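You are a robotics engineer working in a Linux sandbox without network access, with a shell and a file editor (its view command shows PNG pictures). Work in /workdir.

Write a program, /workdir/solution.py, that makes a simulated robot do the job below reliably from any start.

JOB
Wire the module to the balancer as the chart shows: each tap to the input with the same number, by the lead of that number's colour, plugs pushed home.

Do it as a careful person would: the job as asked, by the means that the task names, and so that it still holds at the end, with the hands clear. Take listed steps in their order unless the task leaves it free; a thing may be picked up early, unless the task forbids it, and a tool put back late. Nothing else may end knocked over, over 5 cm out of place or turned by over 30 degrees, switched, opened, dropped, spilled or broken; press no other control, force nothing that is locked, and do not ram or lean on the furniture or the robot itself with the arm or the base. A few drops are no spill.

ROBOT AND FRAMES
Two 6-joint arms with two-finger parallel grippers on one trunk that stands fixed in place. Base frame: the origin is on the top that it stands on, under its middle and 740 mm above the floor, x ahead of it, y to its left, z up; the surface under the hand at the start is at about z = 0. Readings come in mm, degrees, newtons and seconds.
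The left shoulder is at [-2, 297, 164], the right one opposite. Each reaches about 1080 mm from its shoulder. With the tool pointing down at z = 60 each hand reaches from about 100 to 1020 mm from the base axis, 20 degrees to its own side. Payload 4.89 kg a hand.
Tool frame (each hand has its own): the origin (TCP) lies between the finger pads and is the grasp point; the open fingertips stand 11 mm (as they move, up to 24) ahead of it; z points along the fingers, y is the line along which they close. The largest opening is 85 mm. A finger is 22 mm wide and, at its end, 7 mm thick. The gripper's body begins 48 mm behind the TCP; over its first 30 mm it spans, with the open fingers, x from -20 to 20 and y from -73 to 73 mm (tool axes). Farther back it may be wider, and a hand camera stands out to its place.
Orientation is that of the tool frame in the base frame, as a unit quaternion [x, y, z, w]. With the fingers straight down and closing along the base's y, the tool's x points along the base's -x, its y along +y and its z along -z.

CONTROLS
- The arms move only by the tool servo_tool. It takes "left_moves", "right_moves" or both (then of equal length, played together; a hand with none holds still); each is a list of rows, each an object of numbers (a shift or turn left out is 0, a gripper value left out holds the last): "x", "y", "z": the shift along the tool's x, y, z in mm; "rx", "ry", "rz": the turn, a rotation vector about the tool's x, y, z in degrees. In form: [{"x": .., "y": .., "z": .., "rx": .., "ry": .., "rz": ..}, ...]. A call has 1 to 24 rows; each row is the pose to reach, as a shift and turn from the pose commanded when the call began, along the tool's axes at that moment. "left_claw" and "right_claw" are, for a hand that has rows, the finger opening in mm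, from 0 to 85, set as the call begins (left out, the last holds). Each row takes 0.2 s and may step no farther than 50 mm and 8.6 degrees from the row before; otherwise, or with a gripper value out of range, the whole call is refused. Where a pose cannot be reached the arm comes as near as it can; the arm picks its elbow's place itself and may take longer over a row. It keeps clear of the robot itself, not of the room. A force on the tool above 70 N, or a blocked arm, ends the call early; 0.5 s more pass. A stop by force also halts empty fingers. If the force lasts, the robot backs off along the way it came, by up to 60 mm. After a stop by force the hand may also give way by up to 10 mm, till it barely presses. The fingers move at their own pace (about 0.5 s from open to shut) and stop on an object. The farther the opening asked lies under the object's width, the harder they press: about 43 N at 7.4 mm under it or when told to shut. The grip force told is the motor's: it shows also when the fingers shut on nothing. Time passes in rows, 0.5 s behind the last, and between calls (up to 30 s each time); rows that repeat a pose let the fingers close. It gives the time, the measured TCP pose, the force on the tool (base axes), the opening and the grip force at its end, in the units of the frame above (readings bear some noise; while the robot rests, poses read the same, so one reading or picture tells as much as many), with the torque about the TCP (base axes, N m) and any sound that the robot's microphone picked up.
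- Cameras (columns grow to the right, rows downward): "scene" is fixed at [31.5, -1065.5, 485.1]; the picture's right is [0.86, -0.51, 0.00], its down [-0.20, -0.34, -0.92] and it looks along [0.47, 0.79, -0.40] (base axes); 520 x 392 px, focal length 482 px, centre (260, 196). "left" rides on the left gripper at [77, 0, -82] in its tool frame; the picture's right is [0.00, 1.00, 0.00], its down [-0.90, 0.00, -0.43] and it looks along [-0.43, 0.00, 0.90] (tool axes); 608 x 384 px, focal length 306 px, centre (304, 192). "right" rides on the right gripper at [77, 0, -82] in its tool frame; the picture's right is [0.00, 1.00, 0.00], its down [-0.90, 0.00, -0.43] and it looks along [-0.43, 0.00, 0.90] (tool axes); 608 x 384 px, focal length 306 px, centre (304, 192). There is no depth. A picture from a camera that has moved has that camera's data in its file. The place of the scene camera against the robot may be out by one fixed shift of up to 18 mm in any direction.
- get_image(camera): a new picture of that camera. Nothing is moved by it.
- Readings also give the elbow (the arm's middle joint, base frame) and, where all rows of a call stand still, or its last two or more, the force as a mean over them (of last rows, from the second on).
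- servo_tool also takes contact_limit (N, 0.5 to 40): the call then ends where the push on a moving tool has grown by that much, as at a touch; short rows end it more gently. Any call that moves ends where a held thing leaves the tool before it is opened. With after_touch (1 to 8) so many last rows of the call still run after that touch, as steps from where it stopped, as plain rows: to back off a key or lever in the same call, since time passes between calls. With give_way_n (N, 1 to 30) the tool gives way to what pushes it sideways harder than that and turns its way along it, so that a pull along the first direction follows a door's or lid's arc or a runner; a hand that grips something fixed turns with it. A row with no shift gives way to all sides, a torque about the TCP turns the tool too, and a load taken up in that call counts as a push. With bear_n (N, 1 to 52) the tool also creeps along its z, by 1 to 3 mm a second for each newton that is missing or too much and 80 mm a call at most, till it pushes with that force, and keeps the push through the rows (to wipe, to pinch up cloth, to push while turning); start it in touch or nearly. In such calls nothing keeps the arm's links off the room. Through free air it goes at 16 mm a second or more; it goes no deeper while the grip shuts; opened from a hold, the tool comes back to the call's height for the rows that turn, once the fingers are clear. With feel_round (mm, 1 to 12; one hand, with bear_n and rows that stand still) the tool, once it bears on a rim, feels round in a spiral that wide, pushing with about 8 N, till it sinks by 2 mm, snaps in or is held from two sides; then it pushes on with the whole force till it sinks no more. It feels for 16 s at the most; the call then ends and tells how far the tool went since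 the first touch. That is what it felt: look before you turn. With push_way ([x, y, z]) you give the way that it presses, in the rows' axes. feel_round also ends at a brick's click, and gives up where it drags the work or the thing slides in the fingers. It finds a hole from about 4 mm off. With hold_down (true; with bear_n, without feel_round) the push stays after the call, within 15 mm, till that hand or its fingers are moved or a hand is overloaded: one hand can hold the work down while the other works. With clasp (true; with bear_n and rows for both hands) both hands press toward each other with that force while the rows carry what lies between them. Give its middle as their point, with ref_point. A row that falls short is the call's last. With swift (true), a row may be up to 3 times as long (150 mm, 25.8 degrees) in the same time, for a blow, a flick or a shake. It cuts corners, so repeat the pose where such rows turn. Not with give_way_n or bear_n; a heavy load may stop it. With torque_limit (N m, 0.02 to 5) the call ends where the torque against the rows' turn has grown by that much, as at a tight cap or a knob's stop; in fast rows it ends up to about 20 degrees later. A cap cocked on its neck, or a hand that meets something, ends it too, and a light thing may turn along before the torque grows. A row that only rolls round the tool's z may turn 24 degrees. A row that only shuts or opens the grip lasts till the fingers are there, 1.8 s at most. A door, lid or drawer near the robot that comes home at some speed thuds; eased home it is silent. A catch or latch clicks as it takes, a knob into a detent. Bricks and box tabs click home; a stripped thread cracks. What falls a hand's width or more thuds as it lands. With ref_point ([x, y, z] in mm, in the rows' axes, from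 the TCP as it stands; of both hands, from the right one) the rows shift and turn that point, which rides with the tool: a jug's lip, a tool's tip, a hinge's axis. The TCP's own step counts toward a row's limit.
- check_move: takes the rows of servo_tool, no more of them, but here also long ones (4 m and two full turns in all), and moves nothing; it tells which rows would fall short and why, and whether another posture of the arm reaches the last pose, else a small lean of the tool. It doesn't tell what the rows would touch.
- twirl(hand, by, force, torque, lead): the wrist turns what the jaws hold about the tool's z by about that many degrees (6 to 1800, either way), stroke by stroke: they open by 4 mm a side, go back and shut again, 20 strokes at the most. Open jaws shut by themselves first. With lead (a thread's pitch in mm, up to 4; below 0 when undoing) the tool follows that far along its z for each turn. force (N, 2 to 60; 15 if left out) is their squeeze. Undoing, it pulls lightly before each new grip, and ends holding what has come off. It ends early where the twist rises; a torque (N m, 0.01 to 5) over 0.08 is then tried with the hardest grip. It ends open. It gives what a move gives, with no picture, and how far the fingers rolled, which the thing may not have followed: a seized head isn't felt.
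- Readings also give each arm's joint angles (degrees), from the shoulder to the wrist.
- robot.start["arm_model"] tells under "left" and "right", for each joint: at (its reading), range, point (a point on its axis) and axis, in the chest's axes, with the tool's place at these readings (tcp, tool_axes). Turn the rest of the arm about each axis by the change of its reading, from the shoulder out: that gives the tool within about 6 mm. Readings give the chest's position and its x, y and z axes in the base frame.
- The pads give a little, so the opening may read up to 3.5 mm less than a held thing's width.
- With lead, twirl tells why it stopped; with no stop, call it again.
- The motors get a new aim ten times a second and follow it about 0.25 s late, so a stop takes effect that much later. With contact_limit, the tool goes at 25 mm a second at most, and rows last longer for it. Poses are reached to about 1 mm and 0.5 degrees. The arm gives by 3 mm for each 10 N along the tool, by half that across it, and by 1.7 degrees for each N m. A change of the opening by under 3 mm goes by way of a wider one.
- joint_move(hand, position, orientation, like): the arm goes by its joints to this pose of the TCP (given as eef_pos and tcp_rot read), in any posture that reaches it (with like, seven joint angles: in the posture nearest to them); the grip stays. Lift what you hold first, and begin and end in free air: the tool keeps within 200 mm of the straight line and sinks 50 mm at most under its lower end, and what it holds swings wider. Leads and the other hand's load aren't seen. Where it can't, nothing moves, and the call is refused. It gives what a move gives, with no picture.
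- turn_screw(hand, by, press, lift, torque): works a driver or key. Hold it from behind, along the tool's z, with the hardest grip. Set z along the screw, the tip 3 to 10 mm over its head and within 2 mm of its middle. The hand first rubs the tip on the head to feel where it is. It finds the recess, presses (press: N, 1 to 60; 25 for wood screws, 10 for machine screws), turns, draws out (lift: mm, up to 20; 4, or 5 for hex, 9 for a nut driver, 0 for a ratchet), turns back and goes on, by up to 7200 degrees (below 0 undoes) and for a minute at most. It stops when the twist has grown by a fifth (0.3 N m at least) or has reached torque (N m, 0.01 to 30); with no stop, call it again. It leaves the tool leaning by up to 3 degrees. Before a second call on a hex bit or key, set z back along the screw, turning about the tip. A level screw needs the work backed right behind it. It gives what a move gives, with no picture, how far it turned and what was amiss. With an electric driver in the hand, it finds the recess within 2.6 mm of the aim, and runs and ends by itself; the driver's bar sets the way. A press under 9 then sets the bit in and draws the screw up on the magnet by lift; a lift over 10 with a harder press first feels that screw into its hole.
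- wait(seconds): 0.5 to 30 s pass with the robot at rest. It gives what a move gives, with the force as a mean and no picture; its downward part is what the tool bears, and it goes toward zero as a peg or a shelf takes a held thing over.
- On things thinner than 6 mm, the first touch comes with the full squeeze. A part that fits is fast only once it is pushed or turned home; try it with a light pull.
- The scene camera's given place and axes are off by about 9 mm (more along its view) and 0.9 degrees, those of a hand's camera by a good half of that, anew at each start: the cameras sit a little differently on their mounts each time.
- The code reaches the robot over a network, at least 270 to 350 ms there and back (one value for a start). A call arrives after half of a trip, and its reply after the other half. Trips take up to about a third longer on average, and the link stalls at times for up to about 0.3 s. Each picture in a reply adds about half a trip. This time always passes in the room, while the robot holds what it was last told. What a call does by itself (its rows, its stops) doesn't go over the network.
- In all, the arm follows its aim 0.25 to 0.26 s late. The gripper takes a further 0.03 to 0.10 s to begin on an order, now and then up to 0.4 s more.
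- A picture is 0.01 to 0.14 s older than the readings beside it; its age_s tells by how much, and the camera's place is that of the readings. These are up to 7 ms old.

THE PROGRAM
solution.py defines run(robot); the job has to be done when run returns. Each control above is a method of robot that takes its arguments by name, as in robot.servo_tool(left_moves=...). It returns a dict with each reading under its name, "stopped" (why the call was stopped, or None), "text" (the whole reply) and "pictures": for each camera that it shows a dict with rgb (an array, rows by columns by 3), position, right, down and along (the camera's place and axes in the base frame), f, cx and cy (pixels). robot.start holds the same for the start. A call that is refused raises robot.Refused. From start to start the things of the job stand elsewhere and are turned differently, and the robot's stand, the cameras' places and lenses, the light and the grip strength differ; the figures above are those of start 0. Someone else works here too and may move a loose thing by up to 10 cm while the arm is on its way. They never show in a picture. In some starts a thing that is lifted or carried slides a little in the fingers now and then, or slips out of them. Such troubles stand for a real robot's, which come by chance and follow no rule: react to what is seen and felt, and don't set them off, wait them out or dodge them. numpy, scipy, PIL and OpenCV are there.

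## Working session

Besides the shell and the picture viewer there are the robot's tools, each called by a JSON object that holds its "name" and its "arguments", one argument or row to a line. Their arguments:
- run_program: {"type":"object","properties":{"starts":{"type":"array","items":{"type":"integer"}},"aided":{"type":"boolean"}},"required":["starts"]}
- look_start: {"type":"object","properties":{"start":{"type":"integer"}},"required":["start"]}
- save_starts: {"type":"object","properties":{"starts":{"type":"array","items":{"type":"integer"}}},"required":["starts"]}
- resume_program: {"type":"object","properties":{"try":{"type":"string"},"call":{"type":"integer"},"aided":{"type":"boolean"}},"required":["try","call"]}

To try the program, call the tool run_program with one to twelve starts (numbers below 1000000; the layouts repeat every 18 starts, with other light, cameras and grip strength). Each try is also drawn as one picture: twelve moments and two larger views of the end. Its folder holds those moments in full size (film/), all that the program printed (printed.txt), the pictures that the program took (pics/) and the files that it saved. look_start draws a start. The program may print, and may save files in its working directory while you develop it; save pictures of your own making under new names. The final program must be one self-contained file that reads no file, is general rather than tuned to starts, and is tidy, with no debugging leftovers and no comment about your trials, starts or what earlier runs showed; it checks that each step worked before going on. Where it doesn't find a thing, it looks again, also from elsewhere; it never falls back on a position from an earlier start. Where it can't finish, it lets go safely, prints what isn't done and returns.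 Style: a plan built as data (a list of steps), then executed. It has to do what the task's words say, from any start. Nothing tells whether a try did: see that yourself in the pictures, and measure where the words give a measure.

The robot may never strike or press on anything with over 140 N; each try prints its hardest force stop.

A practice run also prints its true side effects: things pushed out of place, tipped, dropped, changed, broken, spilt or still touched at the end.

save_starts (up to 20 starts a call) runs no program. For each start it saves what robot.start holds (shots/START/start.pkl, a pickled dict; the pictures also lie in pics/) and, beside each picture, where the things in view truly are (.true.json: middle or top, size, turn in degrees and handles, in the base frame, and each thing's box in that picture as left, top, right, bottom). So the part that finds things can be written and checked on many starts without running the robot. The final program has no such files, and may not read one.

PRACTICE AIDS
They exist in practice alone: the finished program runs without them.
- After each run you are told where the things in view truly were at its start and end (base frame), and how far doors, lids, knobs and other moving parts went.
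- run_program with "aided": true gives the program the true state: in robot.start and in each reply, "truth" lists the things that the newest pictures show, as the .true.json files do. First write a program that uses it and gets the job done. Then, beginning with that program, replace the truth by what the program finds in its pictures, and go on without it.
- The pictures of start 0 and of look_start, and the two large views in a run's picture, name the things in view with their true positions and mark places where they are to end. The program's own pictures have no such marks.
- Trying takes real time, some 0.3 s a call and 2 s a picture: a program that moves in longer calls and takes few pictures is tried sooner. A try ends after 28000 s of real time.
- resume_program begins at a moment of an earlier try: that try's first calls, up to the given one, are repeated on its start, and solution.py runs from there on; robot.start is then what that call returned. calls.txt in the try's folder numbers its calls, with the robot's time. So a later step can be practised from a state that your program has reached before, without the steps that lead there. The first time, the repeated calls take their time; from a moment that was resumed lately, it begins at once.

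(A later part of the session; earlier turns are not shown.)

```bash
cd /workdir && cat src/p2*.py src/p7*.py
```

```text
# ---------------------------------------------------------------- moving

STEP_MM, STEP_DEGREES = 46.0, 8.3
SWIFT_MM, SWIFT_DEGREES = 75.0, 17.0
LEASH, CARRY_LIMIT = 335.0, 9.0
PARKING = {hand: [pose([x, SIDE[hand] * y, z], DOWN) for x, y, z in
                  ((400, 370, 380), (400, 520, 380), (430, 220, 400), (370, 380, 580), (330, 660, 560), (200, 200, 580),
                   (130, 760, 480))]
           for hand in HANDS}
Load = namedtuple("Load", "clearance anchor leash")


def straight(A, B, step=STEP_MM):
    """Poses on the straight line from A (left out) to B."""
    count = int(max(distance(A[:3, 3], B[:3, 3]) / step, angle_between(A, B) / STEP_DEGREES)) + 1
    swing = Rotation.from_matrix(A[:3, :3].T @ B[:3, :3]).as_rotvec()
    return [pose(A[:3, 3] + t * (B[:3, 3] - A[:3, 3]), A[:3, :3] @ Rotation.from_rotvec(t * swing).as_matrix())
            for t in np.arange(1, count + 1) / count]


def sweep(a, b):
    """Roughly how far the hand moves between two sets of joint angles."""
    return np.linalg.norm((a - b) * JOINT_SWEEP, axis=-1)


def joint_line(a, b, step=22.0):
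    return np.linspace(a, b, int(sweep(a, b) / step) + 2)[1:]


def joint_path(hand, a, b, step, degrees):
    """Poses of the tool, at most so far apart, as the joints turn evenly from a (left out) to b."""
    poses = place_tool(hand, np.linspace(a, b, 21))
    longest = max(np.linalg.norm(np.diff(poses[:, :3, 3], axis=0), axis=1).max() / step,
                  angle_between(poses[1:], poses[:-1]).max() / degrees)
    return list(place_tool(hand, np.linspace(a, b, int(20 * longest) + 2)[1:]))


def explore(start, goal, allowed, patience, random):
    """Joint angles that lead from start to goal in allowed lines, found by growing a tree from each; or None."""
    trees = [[[start]], [[goal]]]
    for count in range(patience):
        branches, own = {}, count % 2
        target = trees[own][random.integers(len(trees[own]))][-1]
        target = target + random.normal(size=6) * random.choice([25, 60, 130, 260]) / JOINT_SWEEP
        for k in (own, 1 - own):
            branch = trees[k][sweep(np.array([branch[-1] for branch in trees[k]]), target).argmin()]
            line = joint_line(branch[-1], target)
            free = np.cumprod(allowed(line)).sum()
            if free == len(line) or free > 2:
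                target = line[-1] if free == len(line) else line[free - 2]
                branches[k] = branch + [target]
                trees[k].append(branches[k])
            if k not in branches:
                break
        else:
            if free == len(line):
                stops = branches[0] + branches[1][-2::-1]
                kept = [0]
                while kept[-1] < len(stops) - 1:
                    kept.append(next(k for k in range(len(stops) - 1, 0, -1)
                                     if k == kept[-1] + 1 or allowed(joint_line(stops[kept[-1]], stops[k])).all()))
                return [stops[k] for k in kept]
    return None


class Rig:
    """The two arms: their readings, and moves that keep clear of the room and of each other."""

    def __init__(self, robot):
        self.robot = robot
        self.solids, self.loose, self.aside, self.loads, self.mat = [], [], {}, {}, {}
        self.at, self.opening, self.force = {}, {}, {}
        self.heard, self.stopped, self.random = [], None, np.random.default_rng(0)
        self.mount = {hand: (np.eye(4), np.zeros(3)) for hand in HANDS}
        self.read(robot.start)
        self.aim = dict(self.at)

    def read(self, reply):
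        for hand in HANDS:
            axes = Rotation.from_quat(reply[hand + "_tcp_rot"]).as_matrix()
            self.at[hand] = pose(reply[hand + "_eef_pos"] + self.mount[hand][1], axes)
            self.opening[hand] = reply[hand + "_grip_width"]
            self.force[hand] = np.array(reply[hand + "_wrist_force"])

    def adopt(self, mounts):
        """Take over each camera's place on its hand and each arm's shift against the bench."""
        for hand in HANDS:
            change = mounts[hand][1] - self.mount[hand][1]
            self.at[hand], self.aim[hand] = shifted(self.at[hand], change), shifted(self.aim[hand], change)
        self.mount = mounts

    def times_heard(self, sound):
        return sum(line.count(sound) for line in self.heard)

    def picture(self, hand):
        return View(hand, self.robot.get_image(camera=hand)["pictures"][hand], self)

    def play(self, paths, claws=None, **options):
        """Run the hands along their lists of poses.  True if they came to the ends."""
        count = max(len(path) for path in paths.values())
        paths = {hand: list(path) + [path[-1]] * (count - len(path)) for hand, path in paths.items()}
        arguments = {hand + "_claw": float(opening) for hand, opening in (claws or {}).items()}
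        first = 0
        while first < count:
            last = first + 1
            while last < min(count, first + 24) and all(
                    angle_between(self.aim[hand], path[last]) < 165 for hand, path in paths.items()):
                last += 1
            for hand, path in paths.items():
                arguments[hand + "_moves"] = [self.row(inverse(self.aim[hand]) @ T) for T in path[first:last]]
            try:
                reply = self.robot.servo_tool(**arguments, **options)
            except self.robot.Refused as refusal:
                raise Trouble(f"a move was refused: {refusal}")
            self.read(reply)
            self.heard += [line for line in reply["text"].splitlines() if line.startswith("heard")]
            self.stopped = reply["stopped"]
            arrived = self.stopped is None
            for hand, path in paths.items():
                at, goal = self.at[hand], path[last - 1]
                off = max(distance(at[:3, 3], goal[:3, 3]) - 0.5 * np.linalg.norm(self.force[hand]), 3 * angle_between(at, goal))
                arrived &= off < 14
                if self.stopped and angle_between(self.aim[hand], goal) < 1 and angle_between(at, goal) < 2:
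                    self.aim[hand] = pose(at[:3, 3], goal[:3, :3])
                else:
                    short = off > 4 or f"{hand} hand out of reach" in reply["text"]
                    self.aim[hand] = at if self.stopped or short or "bear_n" in options else goal
            if not arrived:
                return False
            arguments, first = {}, last
        return True

    @staticmethod
    def row(T):
        values = np.concatenate([T[:3, 3], Rotation.from_matrix(T[:3, :3]).as_rotvec(degrees=True)])
        return dict(zip(("x", "y", "z", "rx", "ry", "rz"), map(float, values)))

    def line(self, hand, goal, step=STEP_MM, **options):
        return self.play({hand: straight(self.aim[hand], goal, step)}, **options)

    def settle(self, hand, goal, tolerance, limit):
        """Go to the goal and nudge the hand till its readings agree.  False if it touched something."""
        if not self.line(hand, goal, contact_limit=limit):
            return False
        for _ in range(5):
            error = carry(goal, [0, 0, 35]) - carry(self.at[hand], [0, 0, 35])
            if np.linalg.norm(error - 0.6 * goal[:3, 2] * (error @ goal[:3, 2])) < tolerance:
                break
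            if not self.line(hand, shifted(self.aim[hand], 0.65 * error), contact_limit=limit):
                return False
        return True

    def claw(self, hand, opening):
        self.play({hand: [self.aim[hand]]}, {hand: opening})
        return self.opening[hand]

    def furnish(self, solids, loose):
        """Take note of what the arms must not touch, and of the spaces where loose leads and plugs may be."""
        self.solids, self.loose = solids, loose
        for hand in HANDS:
            parked = [posture(hand, T, 85) for T in PARKING[hand][3:6]]
            self.aside[hand] = [arm for arm in parked if room_gap(arm, solids, 8)[0] > 0]

    def gap(self, hand, poses, opening, margin=8.0, other=None):
        """For each pose, the room to spare; the other arm stands as given, or else makes way as best it can."""
        own = posture(hand, poses, opening)
        apart = np.max([arms_gap(own, arm) for arm in ([other] if other else self.aside[OTHER[hand]])], axis=0)
        return np.min([room_gap(own, self.solids, margin), self_gap(own), apart, own.slack], axis=0)

    def headroom(self, hand, poses, opening):
        """For each pose, how far the hand is above the space where loose leads and plugs may be."""
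        own = posture(hand, poses, opening)
        return np.min([(space.gap(own.hand) - own.radii).min(axis=1) for space in self.loose], axis=0)

    def standing(self, hand):
        return posture(hand, self.aim[hand], self.opening[hand])

    def corridor(self, hand, goal, opening):
        """A test of joint angles on the way to the goal: clear of all things, above the loose leads except at
        the ends, and within reach of a held lead's other end."""
        other, load = self.standing(OTHER[hand]), self.loads.get(hand, Load(0.0, None, 0.0))
        ends = np.array([self.aim[hand], goal])
        end_joints, end_headroom = solve_arm(hand, ends)[0], self.headroom(hand, ends, opening)
        cramped = min(self.gap(hand, ends[0], opening, -2, other)[0] - 1.5, 0)

        def allowed(joints):
            poses, away = place_tool(hand, joints), sweep(joints[:, None], end_joints)
            good = self.gap(hand, poses, opening, np.minimum(0.1 * away.min(axis=1) - 2, 8), other) >= cramped * (away[:, 0] < 200)
            aside = np.linalg.norm(poses[:, None, :2, 3] - ends[:, :2, 3], axis=2)
            good &= self.headroom(hand, poses, opening) > np.minimum((end_headroom + 1.5 * aside - 12).min(axis=1), load.clearance - 6)
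            if load.anchor is not None:
                leash = max(load.leash, distance(ends[0, :3, 3], load.anchor) + 15)
                good &= np.linalg.norm(poses[:, :3, 3] - load.anchor, axis=1) < leash
            return good

        return allowed

    def route(self, hand, goal, opening, patience):
        """A clear path to the goal: up, across and down if that will do, or else any that can be found."""
        allowed, clearance = self.corridor(hand, goal, opening), self.loads[hand].clearance if hand in self.loads else 0
        first, last = solve_arm(hand, [self.aim[hand], goal])[0]
        if not allowed(last[None])[0] or distance(place_tool(hand, last[None])[0], goal) > 0.1:
            return None
        ends = []
        for T in (self.aim[hand], goal):
            raised = [shifted(T, UP * by) for by in range(0, 260, 10)]
            ends.append(raised[np.argmax(self.headroom(hand, raised, opening) > clearance + 2)])
        top = max(T[2, 3] for T in ends)
        for way in [ends] + [[shifted(T, UP * (top + rise - T[2, 3])) for T in ends] for rise in (0, 30, 80)]:
            stops = [first, *solve_arm(hand, way)[0], last]
            if allowed(np.vstack([joint_line(a, b) for a, b in itertools.pairwise(stops)])).all():
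                break
        else:
            stops = explore(first, last, allowed, patience, self.random)
        if stops is None:
            return None
        steps = (STEP_MM, STEP_DEGREES) if hand in self.loads else (SWIFT_MM, SWIFT_DEGREES)
        legs = [joint_path(hand, a, b, *steps) for a, b in itertools.pairwise(stops) if sweep(a, b) > 0.01] or [[goal]]
        return [T for leg in legs for T in leg + leg[-1:] * (hand not in self.loads)]

    def go(self, hand, goal, patience, claw=None):
        """Go to the goal if there is a route: swiftly with an empty hand, feeling for a caught lead with a full one."""
        early = claw is not None and claw < self.opening[hand] + 2
        path = self.route(hand, goal, claw if early else self.opening[hand], patience)
        if path is None:
            return False
        manner = {"contact_limit": CARRY_LIMIT} if hand in self.loads else {"swift": True}
        arrived = self.play({hand: path}, {hand: claw} if early else None, **manner)
        if self.stopped:
            raise Trouble(f"the {hand} hand was stopped on its way")
        if arrived and claw is not None and not early:
            self.claw(hand, claw)
        return arrived

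    def travel(self, hand, goal, claw=None):
        """Take the hand to the goal; the other hand, if it is empty, makes way."""
        other = OTHER[hand]
        fixed = self.standing(other) if other in self.loads else None
        if self.gap(hand, goal, self.opening[hand] if claw is None else claw, -2, fixed)[0] > 0:
            for patience in (0, 100, 250):
                if patience > 100 and not self.loads:
                    self.park(hand, [self.aim[other]])
                if patience and fixed is None:
                    line = joint_line(*solve_arm(hand, [self.aim[hand], goal])[0], 120)
                    self.park(other, [*place_tool(hand, line), shifted(goal, UP * 80)])
                if self.go(hand, goal, patience, claw):
                    return
        raise NoWay(f"the {hand} hand finds no clear way")

    def park(self, hand, wanted):
        """Take an empty hand well away from the poses that are wanted for the other one."""
        other = posture(OTHER[hand], wanted, 85)
        places = [self.aim[hand]] + [T for T in PARKING[hand] if self.gap(hand, T, 85)[0] > 0]
        merit = np.array([min(arms_gap(posture(hand, T, 85), other).min(), 120)
                          - 0.04 * distance(T[:3, 3], self.aim[hand][:3, 3]) for T in places])
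        for k in itertools.takewhile(lambda k: k > 0, np.argsort(-merit)[:4]):
            if self.go(hand, places[k], 80):
                return


# ---------------------------------------------------------------- grasps

TIP = fingertip(0)
WIDTHS = {"top": (11.3, 14.0), "pin": (2.6, 5.2), "body": (10.5, 19.0), "lead": (0.7, 7.5)}
Grasp = namedtuple("Grasp", "merit kind hand T opening")


def clutter(views, T, colour, reach):
    """Points on leads and other plugs within reach of this plug, and which of them have its colour."""
    shape = (reach + 1, reach + 1, reach // 3 + 15)
    corner = np.array([T[0, 3] - reach, T[1, 3] - reach, max(T[2, 3] - shape[2], 2)])
    cells = np.indices(shape, np.int16).reshape(3, -1).T
    parts = [Box(T, 2 * BODY + 2), Box(T @ pose([0, 0, 25]), [6, 6, 21])]
    for view in views:
        painted = view.shares[..., :BACKDROP].max(axis=2) > 50
        cells = np.vstack([some[view.sample(painted, view.project(corner + 2 * some)) | ~view.sees(corner + 2 * some, 0)]
                           for some in np.array_split(cells, len(cells) // 50000 + 1)])
    alive, votes = np.ones((len(cells), 8), bool), np.zeros((len(cells), 8), np.int8)
    for view in views:
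        points = corner + 2 * cells
        shares = view.shares[..., :8].copy()
        shares[..., PAINT_INDEX["yellow"]] += view.shares[..., PAINT_INDEX["gold"]]
        shares = cv2.morphologyEx(shares, cv2.MORPH_OPEN, np.ones((3, 3), np.uint8))
        pixels = view.project(points)
        body, pin = (part.hit(view.eye, points - view.eye)[0] for part in parts)
        seen = view.sees(points, 0) & (np.minimum(body, pin) > 1)
        alive &= ~seen[:, None] | (view.sample(shares, pixels) > 100)
        telling = np.tile(seen[:, None], 8)
        telling[:, PAINT_INDEX["white"]] &= np.isinf(view.sample(view.known_depth, pixels))
        telling[:, PAINT_INDEX["yellow"]] &= np.isinf(pin)
        telling[:, PAINT_INDEX[colour]] &= np.isinf(body)
        cells, alive, votes = (a[alive.any(axis=1)] for a in (cells, alive, votes + telling))
    points = corner + 2.0 * cells
    alive &= (votes >= 2) & (np.min([part.gap(points) for part in parts], axis=0) > 2)[:, None]
    for flags in alive.T:
        grid = np.zeros(shape, bool)
        grid[tuple(cells[flags].T)] = True
        lumps = ndimage.label(grid, np.ones((3, 3, 3)))[0][tuple(cells[flags].T)]
        flags[flags] = np.bincount(lumps)[lumps] >= 16
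    return points[alive.any(axis=1)], alive[alive.any(axis=1), PAINT_INDEX[colour]]


def reaching(point, z, x, depth):
    """The tool pose whose fingertips reach this far past the point."""
    return pose(point + (depth - TIP) * unit(z), frame(z, x))


def top_grips(pitches=(0,), depths=(24,)):
    """Grips from behind on the narrow sides of the body, as tool poses in the plug's frame."""
    return [reaching(np.array([0, 0, depth - 11 * abs(np.sin(np.radians(pitch))) - BODY[2]]), turn([0, 1, 0], pitch) @ UP,
                     np.array([side, 0.0, 0.0]), 0) for side in (-1, 1) for pitch in pitches for depth in depths]


def off_the_mat(tool, opening):
    """The tool pose, drawn back as far as it takes for the fingertips to clear the mat, and how far that is."""
    lowest = carry(tool, finger_points(opening))[:, 2].min()
    by = max(0.9 - lowest, 0) / max(-tool[2, 2], 0.1)
    return backed(tool, by), by


def grasp_options(T, lead, leaning):
    """Ways to take a plug, as (kind, tool pose, opening, cost); lead holds points on its lead."""
    pin, options = T[:3, 2], []
    for grip in top_grips((0, -16, 16, -32, 32), (24, 18, 14)):
        cost = 2.5 * (grip[0, 0] > 0) + 5 * abs(grip[0, 2]) + 0.2 * abs(grip[2, 3] + 16)
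        options += [("top", T @ grip, opening, cost + 0.2 * (23 - opening)) for opening in (23, 19)]
    if abs(pin[2]) < 0.8:
        square, upright = frame(pin, -UP)[:, 0], np.degrees(np.arcsin(pin[2]))
        for roll, pitch in itertools.product((0, -12, 12, -25, 25, -40, 40), (0, upright, -14, 14, -28, 28)):
            z = turn(pin, roll) @ turn(np.cross(pin, square), pitch) @ square
            for along, depth, opening in itertools.product((29, 31, 33), (3.5, 7), (17, 11)):
                tool, _ = off_the_mat(reaching(carry(T, [0, 0, along]), z, -pin, depth), opening)
                held = carry(inverse(tool) @ T, PIN_POINTS)
                hold = np.sort(np.minimum(TIP - held[:, 2], 5) * (np.abs(held[:, 0]) < 11.5))[-4:]
                if hold.min() > 1.6:
                    options.append(("pin", tool, opening, 6 + 0.04 * abs(pitch) + 0.5 * (along - 29) - 0.8 * hold.mean()
                                    + 0.25 * (17 - opening)))
    for axis, along, side, lean in itertools.product((0, 1), (0, -9), (-1, 1), (0, -30, 30)):
        if abs(T[2, axis]) < 0.6 and (axis, along) != (0, 0):
            z = turn(T[:3, axis], lean) @ frame(T[:3, axis], -UP)[:, 0]
            tool, by = off_the_mat(reaching(carry(T, [0, 0, along]), z, side * np.cross(T[:3, axis], z), 5), 25)
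            options += [("body", backed(tool, more), 25, 11 + 0.3 * (by + more)) for more in (0, 3) if by + more < 6]
    boot = carry(T, [17, 0, BOOT_AT])
    leans = [-UP] + [turn(UP, yaw) @ turn([0, 1, 0], 28) @ -UP for yaw in range(0, 360, 90) if leaning]
    _, firsts = np.unique(lead // 9, axis=0, return_index=True)
    for point in lead[firsts]:
        near = lead[np.linalg.norm(lead - point, axis=1) < 9]
        if len(near) >= 10:
            point = near.mean(axis=0)
            _, extent, (way, *_) = np.linalg.svd(near - point, full_matrices=False)
            if extent[1] < 0.55 * extent[0]:
                for side, z, (depth, opening) in itertools.product((-1, 1), leans, ((9, 19), (7, 13), (3, 13))):
                    if abs(z @ way) < 0.8:
                        tool, by = off_the_mat(reaching(point, z, side * way, depth), opening)
                        cost = 12.5 + 0.06 * distance(point, boot) - 0.3 * (depth - by) - 0.1 * (opening - 13)
                        options.append(("lead", tool, opening, cost))
    return options


@functools.cache
def finger_points(opening):
    """Points on the outside of both fingers (tool frame)."""
    cells = np.array(list(itertools.product((-1, 0, 1), (-1, 1), (-0.3, 0.3, 0.7, 1))))
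    points = np.vstack([middle + cells * size / 2 for middle, size in list(finger_blocks(opening))[:2]])
    return np.vstack([points, points * [1, -1, 1]])


def rank_grasps(rig, T, points, own, leaning):
    """The grasps of this plug that the hands can make, the best first; points lie on what is in the way."""
    things = [solid for solid in rig.solids if solid.gap(T[:3, 3]) < 200]
    plug = carry(T, np.vstack([np.mgrid[-1:1.1:0.5, -1:1.1:0.5, -1:1.1:0.25].reshape(3, -1).T * BODY, BOOT_POINTS[:4]]))
    options, rated = grasp_options(T, points[own], leaning), []
    apart = ~own | (Box(T @ pose([12, 0, BOOT_AT]), [16, 4, 4]).gap(points) > 5)
    points, own = points[apart], own[apart]
    for kind, tool, opening, cost in options:
        slant = np.degrees(np.arccos(np.clip(-tool[2, 2], -1, 1)))
        fingers = carry(tool, finger_points(opening))
        room = min([thing.gap(fingers).min() for thing in things] + [9])
        if slant > 52 or fingers[:, 2].min() < 0.6 or room < 0.8:
            continue
        back = inverse(tool)
        if kind in ("pin", "lead"):
            body = carry(back, plug)
            if min(hand_gap(body, 4).min(), hand_gap(body, opening).min()) < 1.2:
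                continue
        local = carry(back, points)
        local, same = (a[(np.abs(local[:, 0]) < 19) & (local[:, 2] < TIP + 4)] for a in (local, own))
        if kind == "lead":
            local = local[~same | (np.abs(local[:, 1]) > 5)]
        gaps = np.sort(np.append(hand_gap(local, opening), [9] * 5))
        caught = (np.abs(local[:, 0]) < 11.5) & (np.abs(local[:, 1]) < opening / 2) & (local[:, 2] < TIP - 0.5)
        merit = np.clip(gaps[4], 0, 3) + 1.2 * min(room, 3) - cost - 0.07 * slant
        merit -= 7 * min(np.sum(gaps < 0) / 25, 1.5) + 13 * min(caught.sum() / 16, 1)
        rated.append((merit, kind, tool, opening))
    rated = sorted(rated, key=lambda option: -option[0])
    grasps = []
    for hand, kind in itertools.product(HANDS, WIDTHS):
        best = [option for option in rated if option[1] == kind][:300 if leaning else 80]
        if best:
            tools = np.array([option[2] for option in best])
            clear = np.all([rig.gap(hand, tools @ pose([0, 0, -by]), 20, -1) > 0 for by in (0, 25, 60)], axis=0)
            far = 0.004 * distance(T[:3, 3], SHOULDER * [1, -SIDE[hand], 0])
            grasps += [Grasp(merit - far, kind, hand, tool, opening)
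                       for (merit, _, tool, opening), ok in zip(best, clear) if ok]
    return sorted(grasps, key=lambda grasp: -grasp.merit)
```

```bash
cd /workdir && cat src/p5*.py
```

```text
# ---------------------------------------------------------------- the bench

CHART_WIDTH, CHART_LEAN, STRIPE_PITCH = 423.0, 30.0, 49.0
LABEL_BEHIND, LABEL_SIZE = 45.0, (23.0, 200.0)
Socket = namedtuple("Socket", "box number")


def on_floor(place):
    return pose([place[0], place[1], 0], turn(UP, np.degrees(place[2])))


def nearest_hand(point):
    """The hand that is best placed to work at this point."""
    return min(HANDS, key=lambda hand: abs(distance(point[:2], SHOULDER[:2] * [1, -SIDE[hand]]) - 470))


class Bench:
    """What stands on the bench, and the pictures that tell of it."""

    def __init__(self, rig):
        self.rig = rig
        self.rows, self.tables, self.chart, self.plugged = {}, {}, None, {}
        unexplored = [Box(pose([450, 0, 60]), [500, 1400, 130]), Box(pose([800, 0, 120]), [300, 1000, 260])]
        rig.furnish(unexplored, unexplored)

    def look(self, hand, T=None):
        if T is not None:
            self.rig.travel(hand, T)
        view = self.rig.picture(hand)
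        if self.tables:
            plugs = [Box(self.seated(socket), [18, 17, 32], (colour,)) for socket, colour in self.plugged.items()]
            interpret(view, self.things() + plugs, self.tables[hand])
        return view

    def try_looks(self, hand, poses):
        """Pictures from those of the poses that the hand can get to."""
        views = []
        for T in poses:
            try:
                views.append(self.look(hand, T))
            except Trouble:
                continue
        return views

    def sockets(self, name):
        return socket_places(self.rows[name], SOCKET_TOP[name])

    def seated(self, socket, yaw=0.0, row=None):
        """The pose of a plug that is home in this socket; at yaw 0 its boot points to the other box."""
        row = self.rows[socket.box] if row is None else row
        yaw += np.degrees(row[2]) + 180 * (socket.box == "balancer")
        return pose(socket_places(row, SOCKET_TOP[socket.box])[socket.number] + UP * BODY[2], turn(UP, yaw) @ DOWN)

    def strips(self):
        base = on_floor(self.rows["balancer"])
        return [Box(base @ pose([x, y, 12]), [42, 168, 24]) for x in (-15, 205) for y in (-280, 280)]

    def holes(self):
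        return np.vstack([carry(strip.T, [[0, y, 12] for y in (-63, -21, 21, 63)]) for strip in self.strips()])

    def things(self):
        """Boxes for all that stands on the bench."""
        module, base = on_floor(self.rows["module"]), on_floor(self.rows["balancer"])
        things = [Box(module @ pose([14, 0, 50]), [102, 256, 100], ("black", "yellow", "blue", "white")),
                  Box(base @ pose([-5, 0, 27.5]), [80, 278, 55], ("white",))]
        things += self.strips() + [Box(base @ pose([2, y, 2]), [22, 22, 5], ("white", "black")) for y in (-153, 153)]
        things += [Box(base @ pose([590, 0, 30]), [90, 2000, 60], COLOURS),
                   Box(base @ pose([200, 800, 0]), [2000, 80, 2], COLOURS)]
        if self.chart is not None:
            things += [Box(self.board() @ pose([0, 150, -20]), [CHART_WIDTH + 6, 306, 44], COLOURS),
                       Box(self.chart @ pose([110, 0, 5]), [190, CHART_WIDTH + 10, 10], COLOURS)]
        return things

    def board(self):
        """The chart's face: x to the reader's right, y up the board, from the middle of its lower edge."""
        return self.chart @ pose(axes=turn([0, 1, 0], CHART_LEAN) @ frame([-1, 0, 0], np.array([0.0, -1.0, 0.0])))

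    def furnish(self):
        module, base = on_floor(self.rows["module"]), on_floor(self.rows["balancer"])
        solids = self.things() + [Box(base @ pose([200, 885, 500]), [3000, 200, 1400])]
        if self.chart is None:
            solids.append(Box(base @ pose([430, 0, 130]), [280, 600, 260]))
        self.rig.furnish(solids, [Box(base, [3000, 3000, 100]), Box(base @ pose([95, 0, 0]), [290, 760, 140]),
                                  Box(base @ pose([50, 0, 0]), [200, 300, 240]),
                                  Box(module @ pose([-20, 0, 0]), [190, 290, 310])])

    def side_looks(self, side):
        x, y = self.rows["balancer"][:2]
        return [looking(np.array([x + dx, y + side * 290, 390]), lean) for dx, lean in ((70, 0), (260, 8))]

    def find_boxes(self):
        """Find both rows of sockets and calibrate the cameras on them."""
        rig, views = self.rig, []
        rig.travel("left", PARKING["left"][0])
        for eye in ([420, -20, 590], [380, -160, 520], [380, 120, 520]):
            views += self.try_looks("right", [looking(np.array(eye, float))])
            self.rows = {name: find_row(views, name) for name in SOCKET_TOP}
            if all(row is not None for row in self.rows.values()):
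                break
        else:
            raise Trouble("the module and the balancer were not found")
        self.furnish()
        middle = np.append((self.rows["module"][:2] + self.rows["balancer"][:2]) / 2, 0)
        for hand in HANDS[::-1]:
            side = SIDE[hand]
            poses = [looking(middle + [0, side * 110, 290], 18, -side * 90), looking(middle + [50, 0, 390]),
                     looking(middle + [0, -side * 70, 290], 22, side * 90), looking(middle + [-90, 0, 270], 25)]
            rig.park(OTHER[hand], poses)
            views += self.try_looks(hand, poses + self.side_looks(side))
        mounts, self.rows, misfit = calibrate(views, self.rows)
        if misfit > 0.8:
            raise Trouble("the cameras could not be calibrated")
        rig.adopt(mounts)
        for hand in HANDS:
            rig.mat[hand] = np.median([view.mat for view in views if view.hand == hand], axis=0)
            self.tables[hand] = paint_table(rig.mat[hand])
        self.furnish()

    def row_seen(self, view, box):
        """The row of sockets as the rings in this picture place it, or None if they are not near where they were."""
        row, places = self.rows[box], rings_on_level(view, SOCKET_TOP[box])[1]
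        apart = np.linalg.norm(places[:, None] - self.sockets(box), axis=2)
        near = apart.min(axis=1) < 7
        if not near.any():
            return None
        return least_squares(lambda new: np.append((socket_places(new, SOCKET_TOP[box])[apart.argmin(axis=1)[near]] - places[near]),
                                                   20 * (new[2] - row[2])), row, loss="soft_l1", f_scale=0.4).x

    def label_seen(self, view):
        """The module's row of sockets as its yellow label in this picture places it, or None."""
        image = (view.rgb + 1.0) * MAT_PAINT / view.mat
        yellow = (image[..., 1] > 1.8 * image[..., 2]) & (image[..., 0] > 0.7) & (image[..., 0] < 1.45 * image[..., 1])
        yellow = cv2.morphologyEx(cv2.morphologyEx(yellow.astype(np.uint8), cv2.MORPH_CLOSE, np.ones((9, 9), np.uint8)),
                                  cv2.MORPH_OPEN, np.ones((13, 13), np.uint8))
        places = view.on_level(np.argwhere(yellow)[:, ::-1].astype(float), SOCKET_TOP["module"])[:, :2]
        places = places[np.linalg.norm(places - self.rows["module"][:2], axis=1) < 240]
        if len(places) < 100:
            return None
        corners = cv2.boxPoints(cv2.minAreaRect(places.astype(np.float32))).astype(float)
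        short, long = sorted(corners[[1, 3]] - corners[0], key=np.linalg.norm)
        if abs(np.linalg.norm(long) - LABEL_SIZE[1]) > 14 or np.linalg.norm(short) > LABEL_SIZE[0] + 12:
            return None
        yaw = np.arctan(-long[0] / long[1])
        return np.append(corners.mean(axis=0) - LABEL_BEHIND * np.array([np.cos(yaw), np.sin(yaw)]), yaw)

    def find_module_again(self):
        """Look whether the module has been moved, and take note of where it is."""
        x, y = self.rows["module"][:2]
        free = [hand for hand in sorted(HANDS, key=lambda hand: hand != nearest_hand([x, y])) if hand not in self.rig.loads]
        for hand, (ahead, aside, lean) in itertools.product(free, ((50, 0, 0), (40, 110, 0), (110, 190, -8))):
            for view in self.try_looks(hand, [looking(np.array([x + ahead, y + SIDE[hand] * aside, 430]), lean)]):
                row = self.label_seen(view)
                if row is not None:
                    if np.abs((row - self.rows["module"]) * [1, 1, 100]).max() > 4:
                        self.rows["module"] = row
                        self.follow_module([view])
                    return

    def follow_module(self, views):
        """Keep track of the module by its rings.  False if the pictures show none where they were."""
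        rows = [row for row in (self.row_seen(view, "module") for view in views) if row is not None]
        if rows:
            self.rows["module"] = rows[0]
        self.furnish()
        return bool(rows)

    def free_places(self, views, colour, here, load, hand, shunned):
        """Bare spots on the mat, not far from here, with room round them for the hands; the best first."""
        x, y = self.rows["balancer"][:2]
        grid = np.mgrid[-140:340:4, -640:640:4, 3:4].reshape(3, 120, 320).transpose(1, 2, 0) + [x, y, 0]
        others = [k for name, k in PAINT_INDEX.items() if name != colour]
        seen = np.array([view.sees(grid) for view in views])
        covered = [view.sample(cv2.blur(view.shares[..., others].sum(axis=2, dtype=np.uint8), (3, 3)), view.project(grid)) > 150
                   for view in views]
        bare = seen.any(axis=0) & ~(seen & covered).any(axis=0)
        room = np.min([solid.gap(grid) * (1 if solid.corners()[:, 2].max() < 30 else 0.55) for solid in self.rig.solids], axis=0)
        merit = np.minimum(4 * ndimage.distance_transform_edt(bare), 45) + np.minimum(1.5 * room, 80)
        merit -= 0.06 * np.linalg.norm(grid - here, axis=2) + np.maximum(170 - np.abs(grid[..., 1] - y), 0)
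        for place in shunned:
            merit -= 0.6 * np.maximum(60 - np.linalg.norm(grid - place, axis=2), 0)
        if load.anchor is not None:
            merit -= np.maximum(np.linalg.norm(grid - load.anchor, axis=2) - LEASH + 50, 0)
        for h in HANDS:
            reach = np.linalg.norm(grid[..., :2] - SHOULDER[:2] * [1, -SIDE[h]], axis=2)
            merit -= (200 if h == hand else 40) * (reach < 280) + (200 if h == hand else 10) * (reach > 780)
        for _ in range(12):
            place = grid.reshape(-1, 3)[merit.argmax()]
            merit[np.linalg.norm(grid - place, axis=2) < 45] = -np.inf
            yield place

    def chart_place(self, view):
        """The pose of the middle of the chart's lower edge, from the corners of its white margin, or None."""
        image = (view.rgb + 1.0) * MAT_PAINT / view.mat
        plain = (np.abs(image[..., 0] / image[..., 2] - 1.02) < 0.14) & (image.sum(axis=2) > 2.4)
        plain = cv2.morphologyEx(plain.astype(np.uint8), cv2.MORPH_OPEN, np.ones((13, 13), np.uint8))
        places = view.on_level(np.argwhere(plain)[:, ::-1].astype(float), 0)
        ahead = places[:, :2] - self.rows["balancer"][:2]
        places = places[(ahead[:, 0] > 255) & (np.abs(ahead[:, 1]) < 420) & view.sees(places, -3)]
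        if len(places) == 0:
            return None
        left, right = (places[np.argmin(places[:, 0] + k * places[:, 1])] for k in (-0.5, 0.5))
        if abs(distance(left, right) - CHART_WIDTH) > 14:
            return None
        return on_floor([*(left + right)[:2] / 2, np.arctan2(right[0] - left[0], left[1] - right[1])])

    def read_chart(self):
        """Find the chart and give the colours of its stripes, number 1 first."""
        x, y = self.rows["balancer"][:2]
        hand = "left" if y > 0 else "right"
        for shift, lean in (([200, 0, 480], 34), ([230, 60, 430], 34), ([230, -60, 430], 34), ([140, 0, 520], 38)):
            for view in self.try_looks(hand, [looking(np.add([x, y, 0.0], shift), lean)]):
                self.chart = self.chart_place(view)
                if self.chart is None:
                    continue
                stripes = [[[(k - 3.5) * STRIPE_PITCH, up, 0] for up in range(122, 196, 4)] for k in range(8)]
                rgb = view.sample(view.rgb, view.project(carry(self.board(), np.array(stripes))))
                likely = paint_likelihoods(self.tables[hand], rgb)[..., :8] + 1e-9
                shares = (likely / likely.sum(axis=2, keepdims=True)).mean(axis=1)
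                numbers, colours = linear_sum_assignment(-shares)
                if np.sort(shares[numbers, colours])[1] > 0.35:
                    self.furnish()
                    return [COLOURS[k] for k in colours]
        raise Trouble("the chart could not be read")

    def spots(self, views, colour, least=1):
        """Places where the pictures show a lump of this colour as thick as a plug, the surest first."""
        maps, lines = [], []
        for view in views:
            scale = view.f / max(view.eye[2] - 20, 100) * -view.T[2, 2]
            blurred = cv2.GaussianBlur(evidence(view, colour), (0, 0), 3.6 * scale)
            peaks = (blurred > 0.1) & (blurred == ndimage.maximum_filter(blurred, int(14 * scale) | 1))
            pixels = np.argwhere(peaks)[np.argsort(-blurred[peaks])[:12], ::-1].astype(float)
            maps.append(blurred)
            lines += [view.on_level(pixels[:, None], np.arange(7.0, 125, 4)[:, None])]
        points = np.concatenate(lines)
        seen = np.array([view.sees(points, 8) for view in views])
        values = np.array([view.sample(blurred, view.project(points)) for view, blurred in zip(views, maps)])
        gaps = np.min([points[..., 2]] + [thing.gap(points) for thing in self.rig.solids], axis=0)
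        scores = (values * seen).sum(axis=0) / (seen.sum(axis=0) + 0.4) - 0.001 * points[..., 2]
        scores[(gaps < 3) | (gaps > 36) | (seen.sum(axis=0) < min(len(views) - 1, least))] = -1
        scores[np.hypot(points[..., 0] - SHOULDER[0], np.abs(points[..., 1]) + SHOULDER[1]) < 84] = -1
        found = []
        for k in np.argsort(-scores.max(axis=1)):
            point, score = points[k, scores[k].argmax()], scores[k].max()
            if score > 0.12 and all(distance(point, other) > 26 for other, _ in found):
                found.append((point, score))
        return found

    def standing_spots(self, views, colour):
        """Places where the pictures show a plug of this colour that stands in a hole of a strip."""
        found, maps = [], [cv2.blur(evidence(view, colour), (5, 5)) for view in views]
        for point in self.holes() + UP * BODY[2]:
            back = point + UP * BODY[2]
            showing = [view for view, own in zip(views, maps) if view.sees(back) and view.sample(own, view.project(back)) > -0.2]
            if showing:
                poses = np.array([pose(point, turn(UP, yaw) @ DOWN) for yaw in range(0, 360, 20)])
                score, ideal = np.sum([Patch(view, colour, point).score(poses, 1.1) for view in showing], axis=0)
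                if (score / (ideal + 100)).max() > 0.28:
                    found.append(point)
        return found

    def near_look(self, hand, point, wish, reach=185.0):
        """A picture of the point from near by; wish rates the directions of sight."""
        rig = self.rig
        leans = [np.eye(3)] + [turn(axis, by) for axis in ([1, 0, 0], [0, 1, 0]) for by in (-42, -22, 22, 42)]
        sights = [CAMERA_IN_TOOL[:3, :3] @ unit([x, y, 1]) for x in (-0.55, 0, 0.55) for y in (-0.35, 0.02)]
        axes = np.array([turn(UP, yaw) @ lean @ DOWN for yaw in range(0, 360, 45) for lean in leans])
        ways = np.concatenate([axes @ sight for sight in sights])
        poses = np.tile(np.eye(4), (len(ways), 1, 1))
        poses[:, :3, :3] = np.tile(axes, (len(sights), 1, 1))
        poses[:, :3, 3] = point - reach * ways - poses[:, :3, :3] @ CAMERA_IN_TOOL[:3, 3]
        merit = wish(ways) - 0.08 * np.abs(solve_arm(hand, poses)[0] - solve_arm(hand, rig.aim[hand])[0]).max(axis=1)
        for offset in ([0, 0, 0], [12, 0, 0], [-12, 0, 0], [0, 12, 0], [0, -12, 0]):
            merit -= 9 * np.any([thing.hit(point + offset, -ways)[0] < reach for thing in self.things()], axis=0)
        other = rig.standing(OTHER[hand]) if OTHER[hand] in rig.loads else None
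        headroom = rig.headroom(hand, poses, 85)
        usable = (rig.gap(hand, poses, 85, 20, other) > 0) & (headroom > -25) & (ways[:, 2] < -0.2)
        for k in [k for k in np.argsort(-merit - 1.5 * np.minimum(headroom, 0)) if usable[k]][:4]:
            try:
                rig.travel(hand, poses[k], 85)
                return self.look(hand)
            except Trouble:
                continue
        raise Trouble(f"the {hand} hand cannot get a look")

    def close_look(self, point, earlier):
        """A picture of the point from a side that the earlier pictures lack."""
        def wish(ways):
            slant = np.degrees(np.arccos(-ways[:, 2]))
            apart = [np.degrees(np.arccos(np.clip(ways @ unit(point - view.eye), -1, 1))) for view in earlier]
            return np.minimum(np.min(apart, axis=0), 52) - np.maximum(slant - 40, 0) if earlier else -np.abs(slant - 22)

        hand = earlier[-1].hand if earlier else nearest_hand(point)
        for hand, reach in itertools.product((hand, OTHER[hand]), (185.0, 240.0)):
            try:
                return self.near_look(hand, point, wish, reach)
            except Trouble:
                continue
        raise Trouble("no hand can get a close look")
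```

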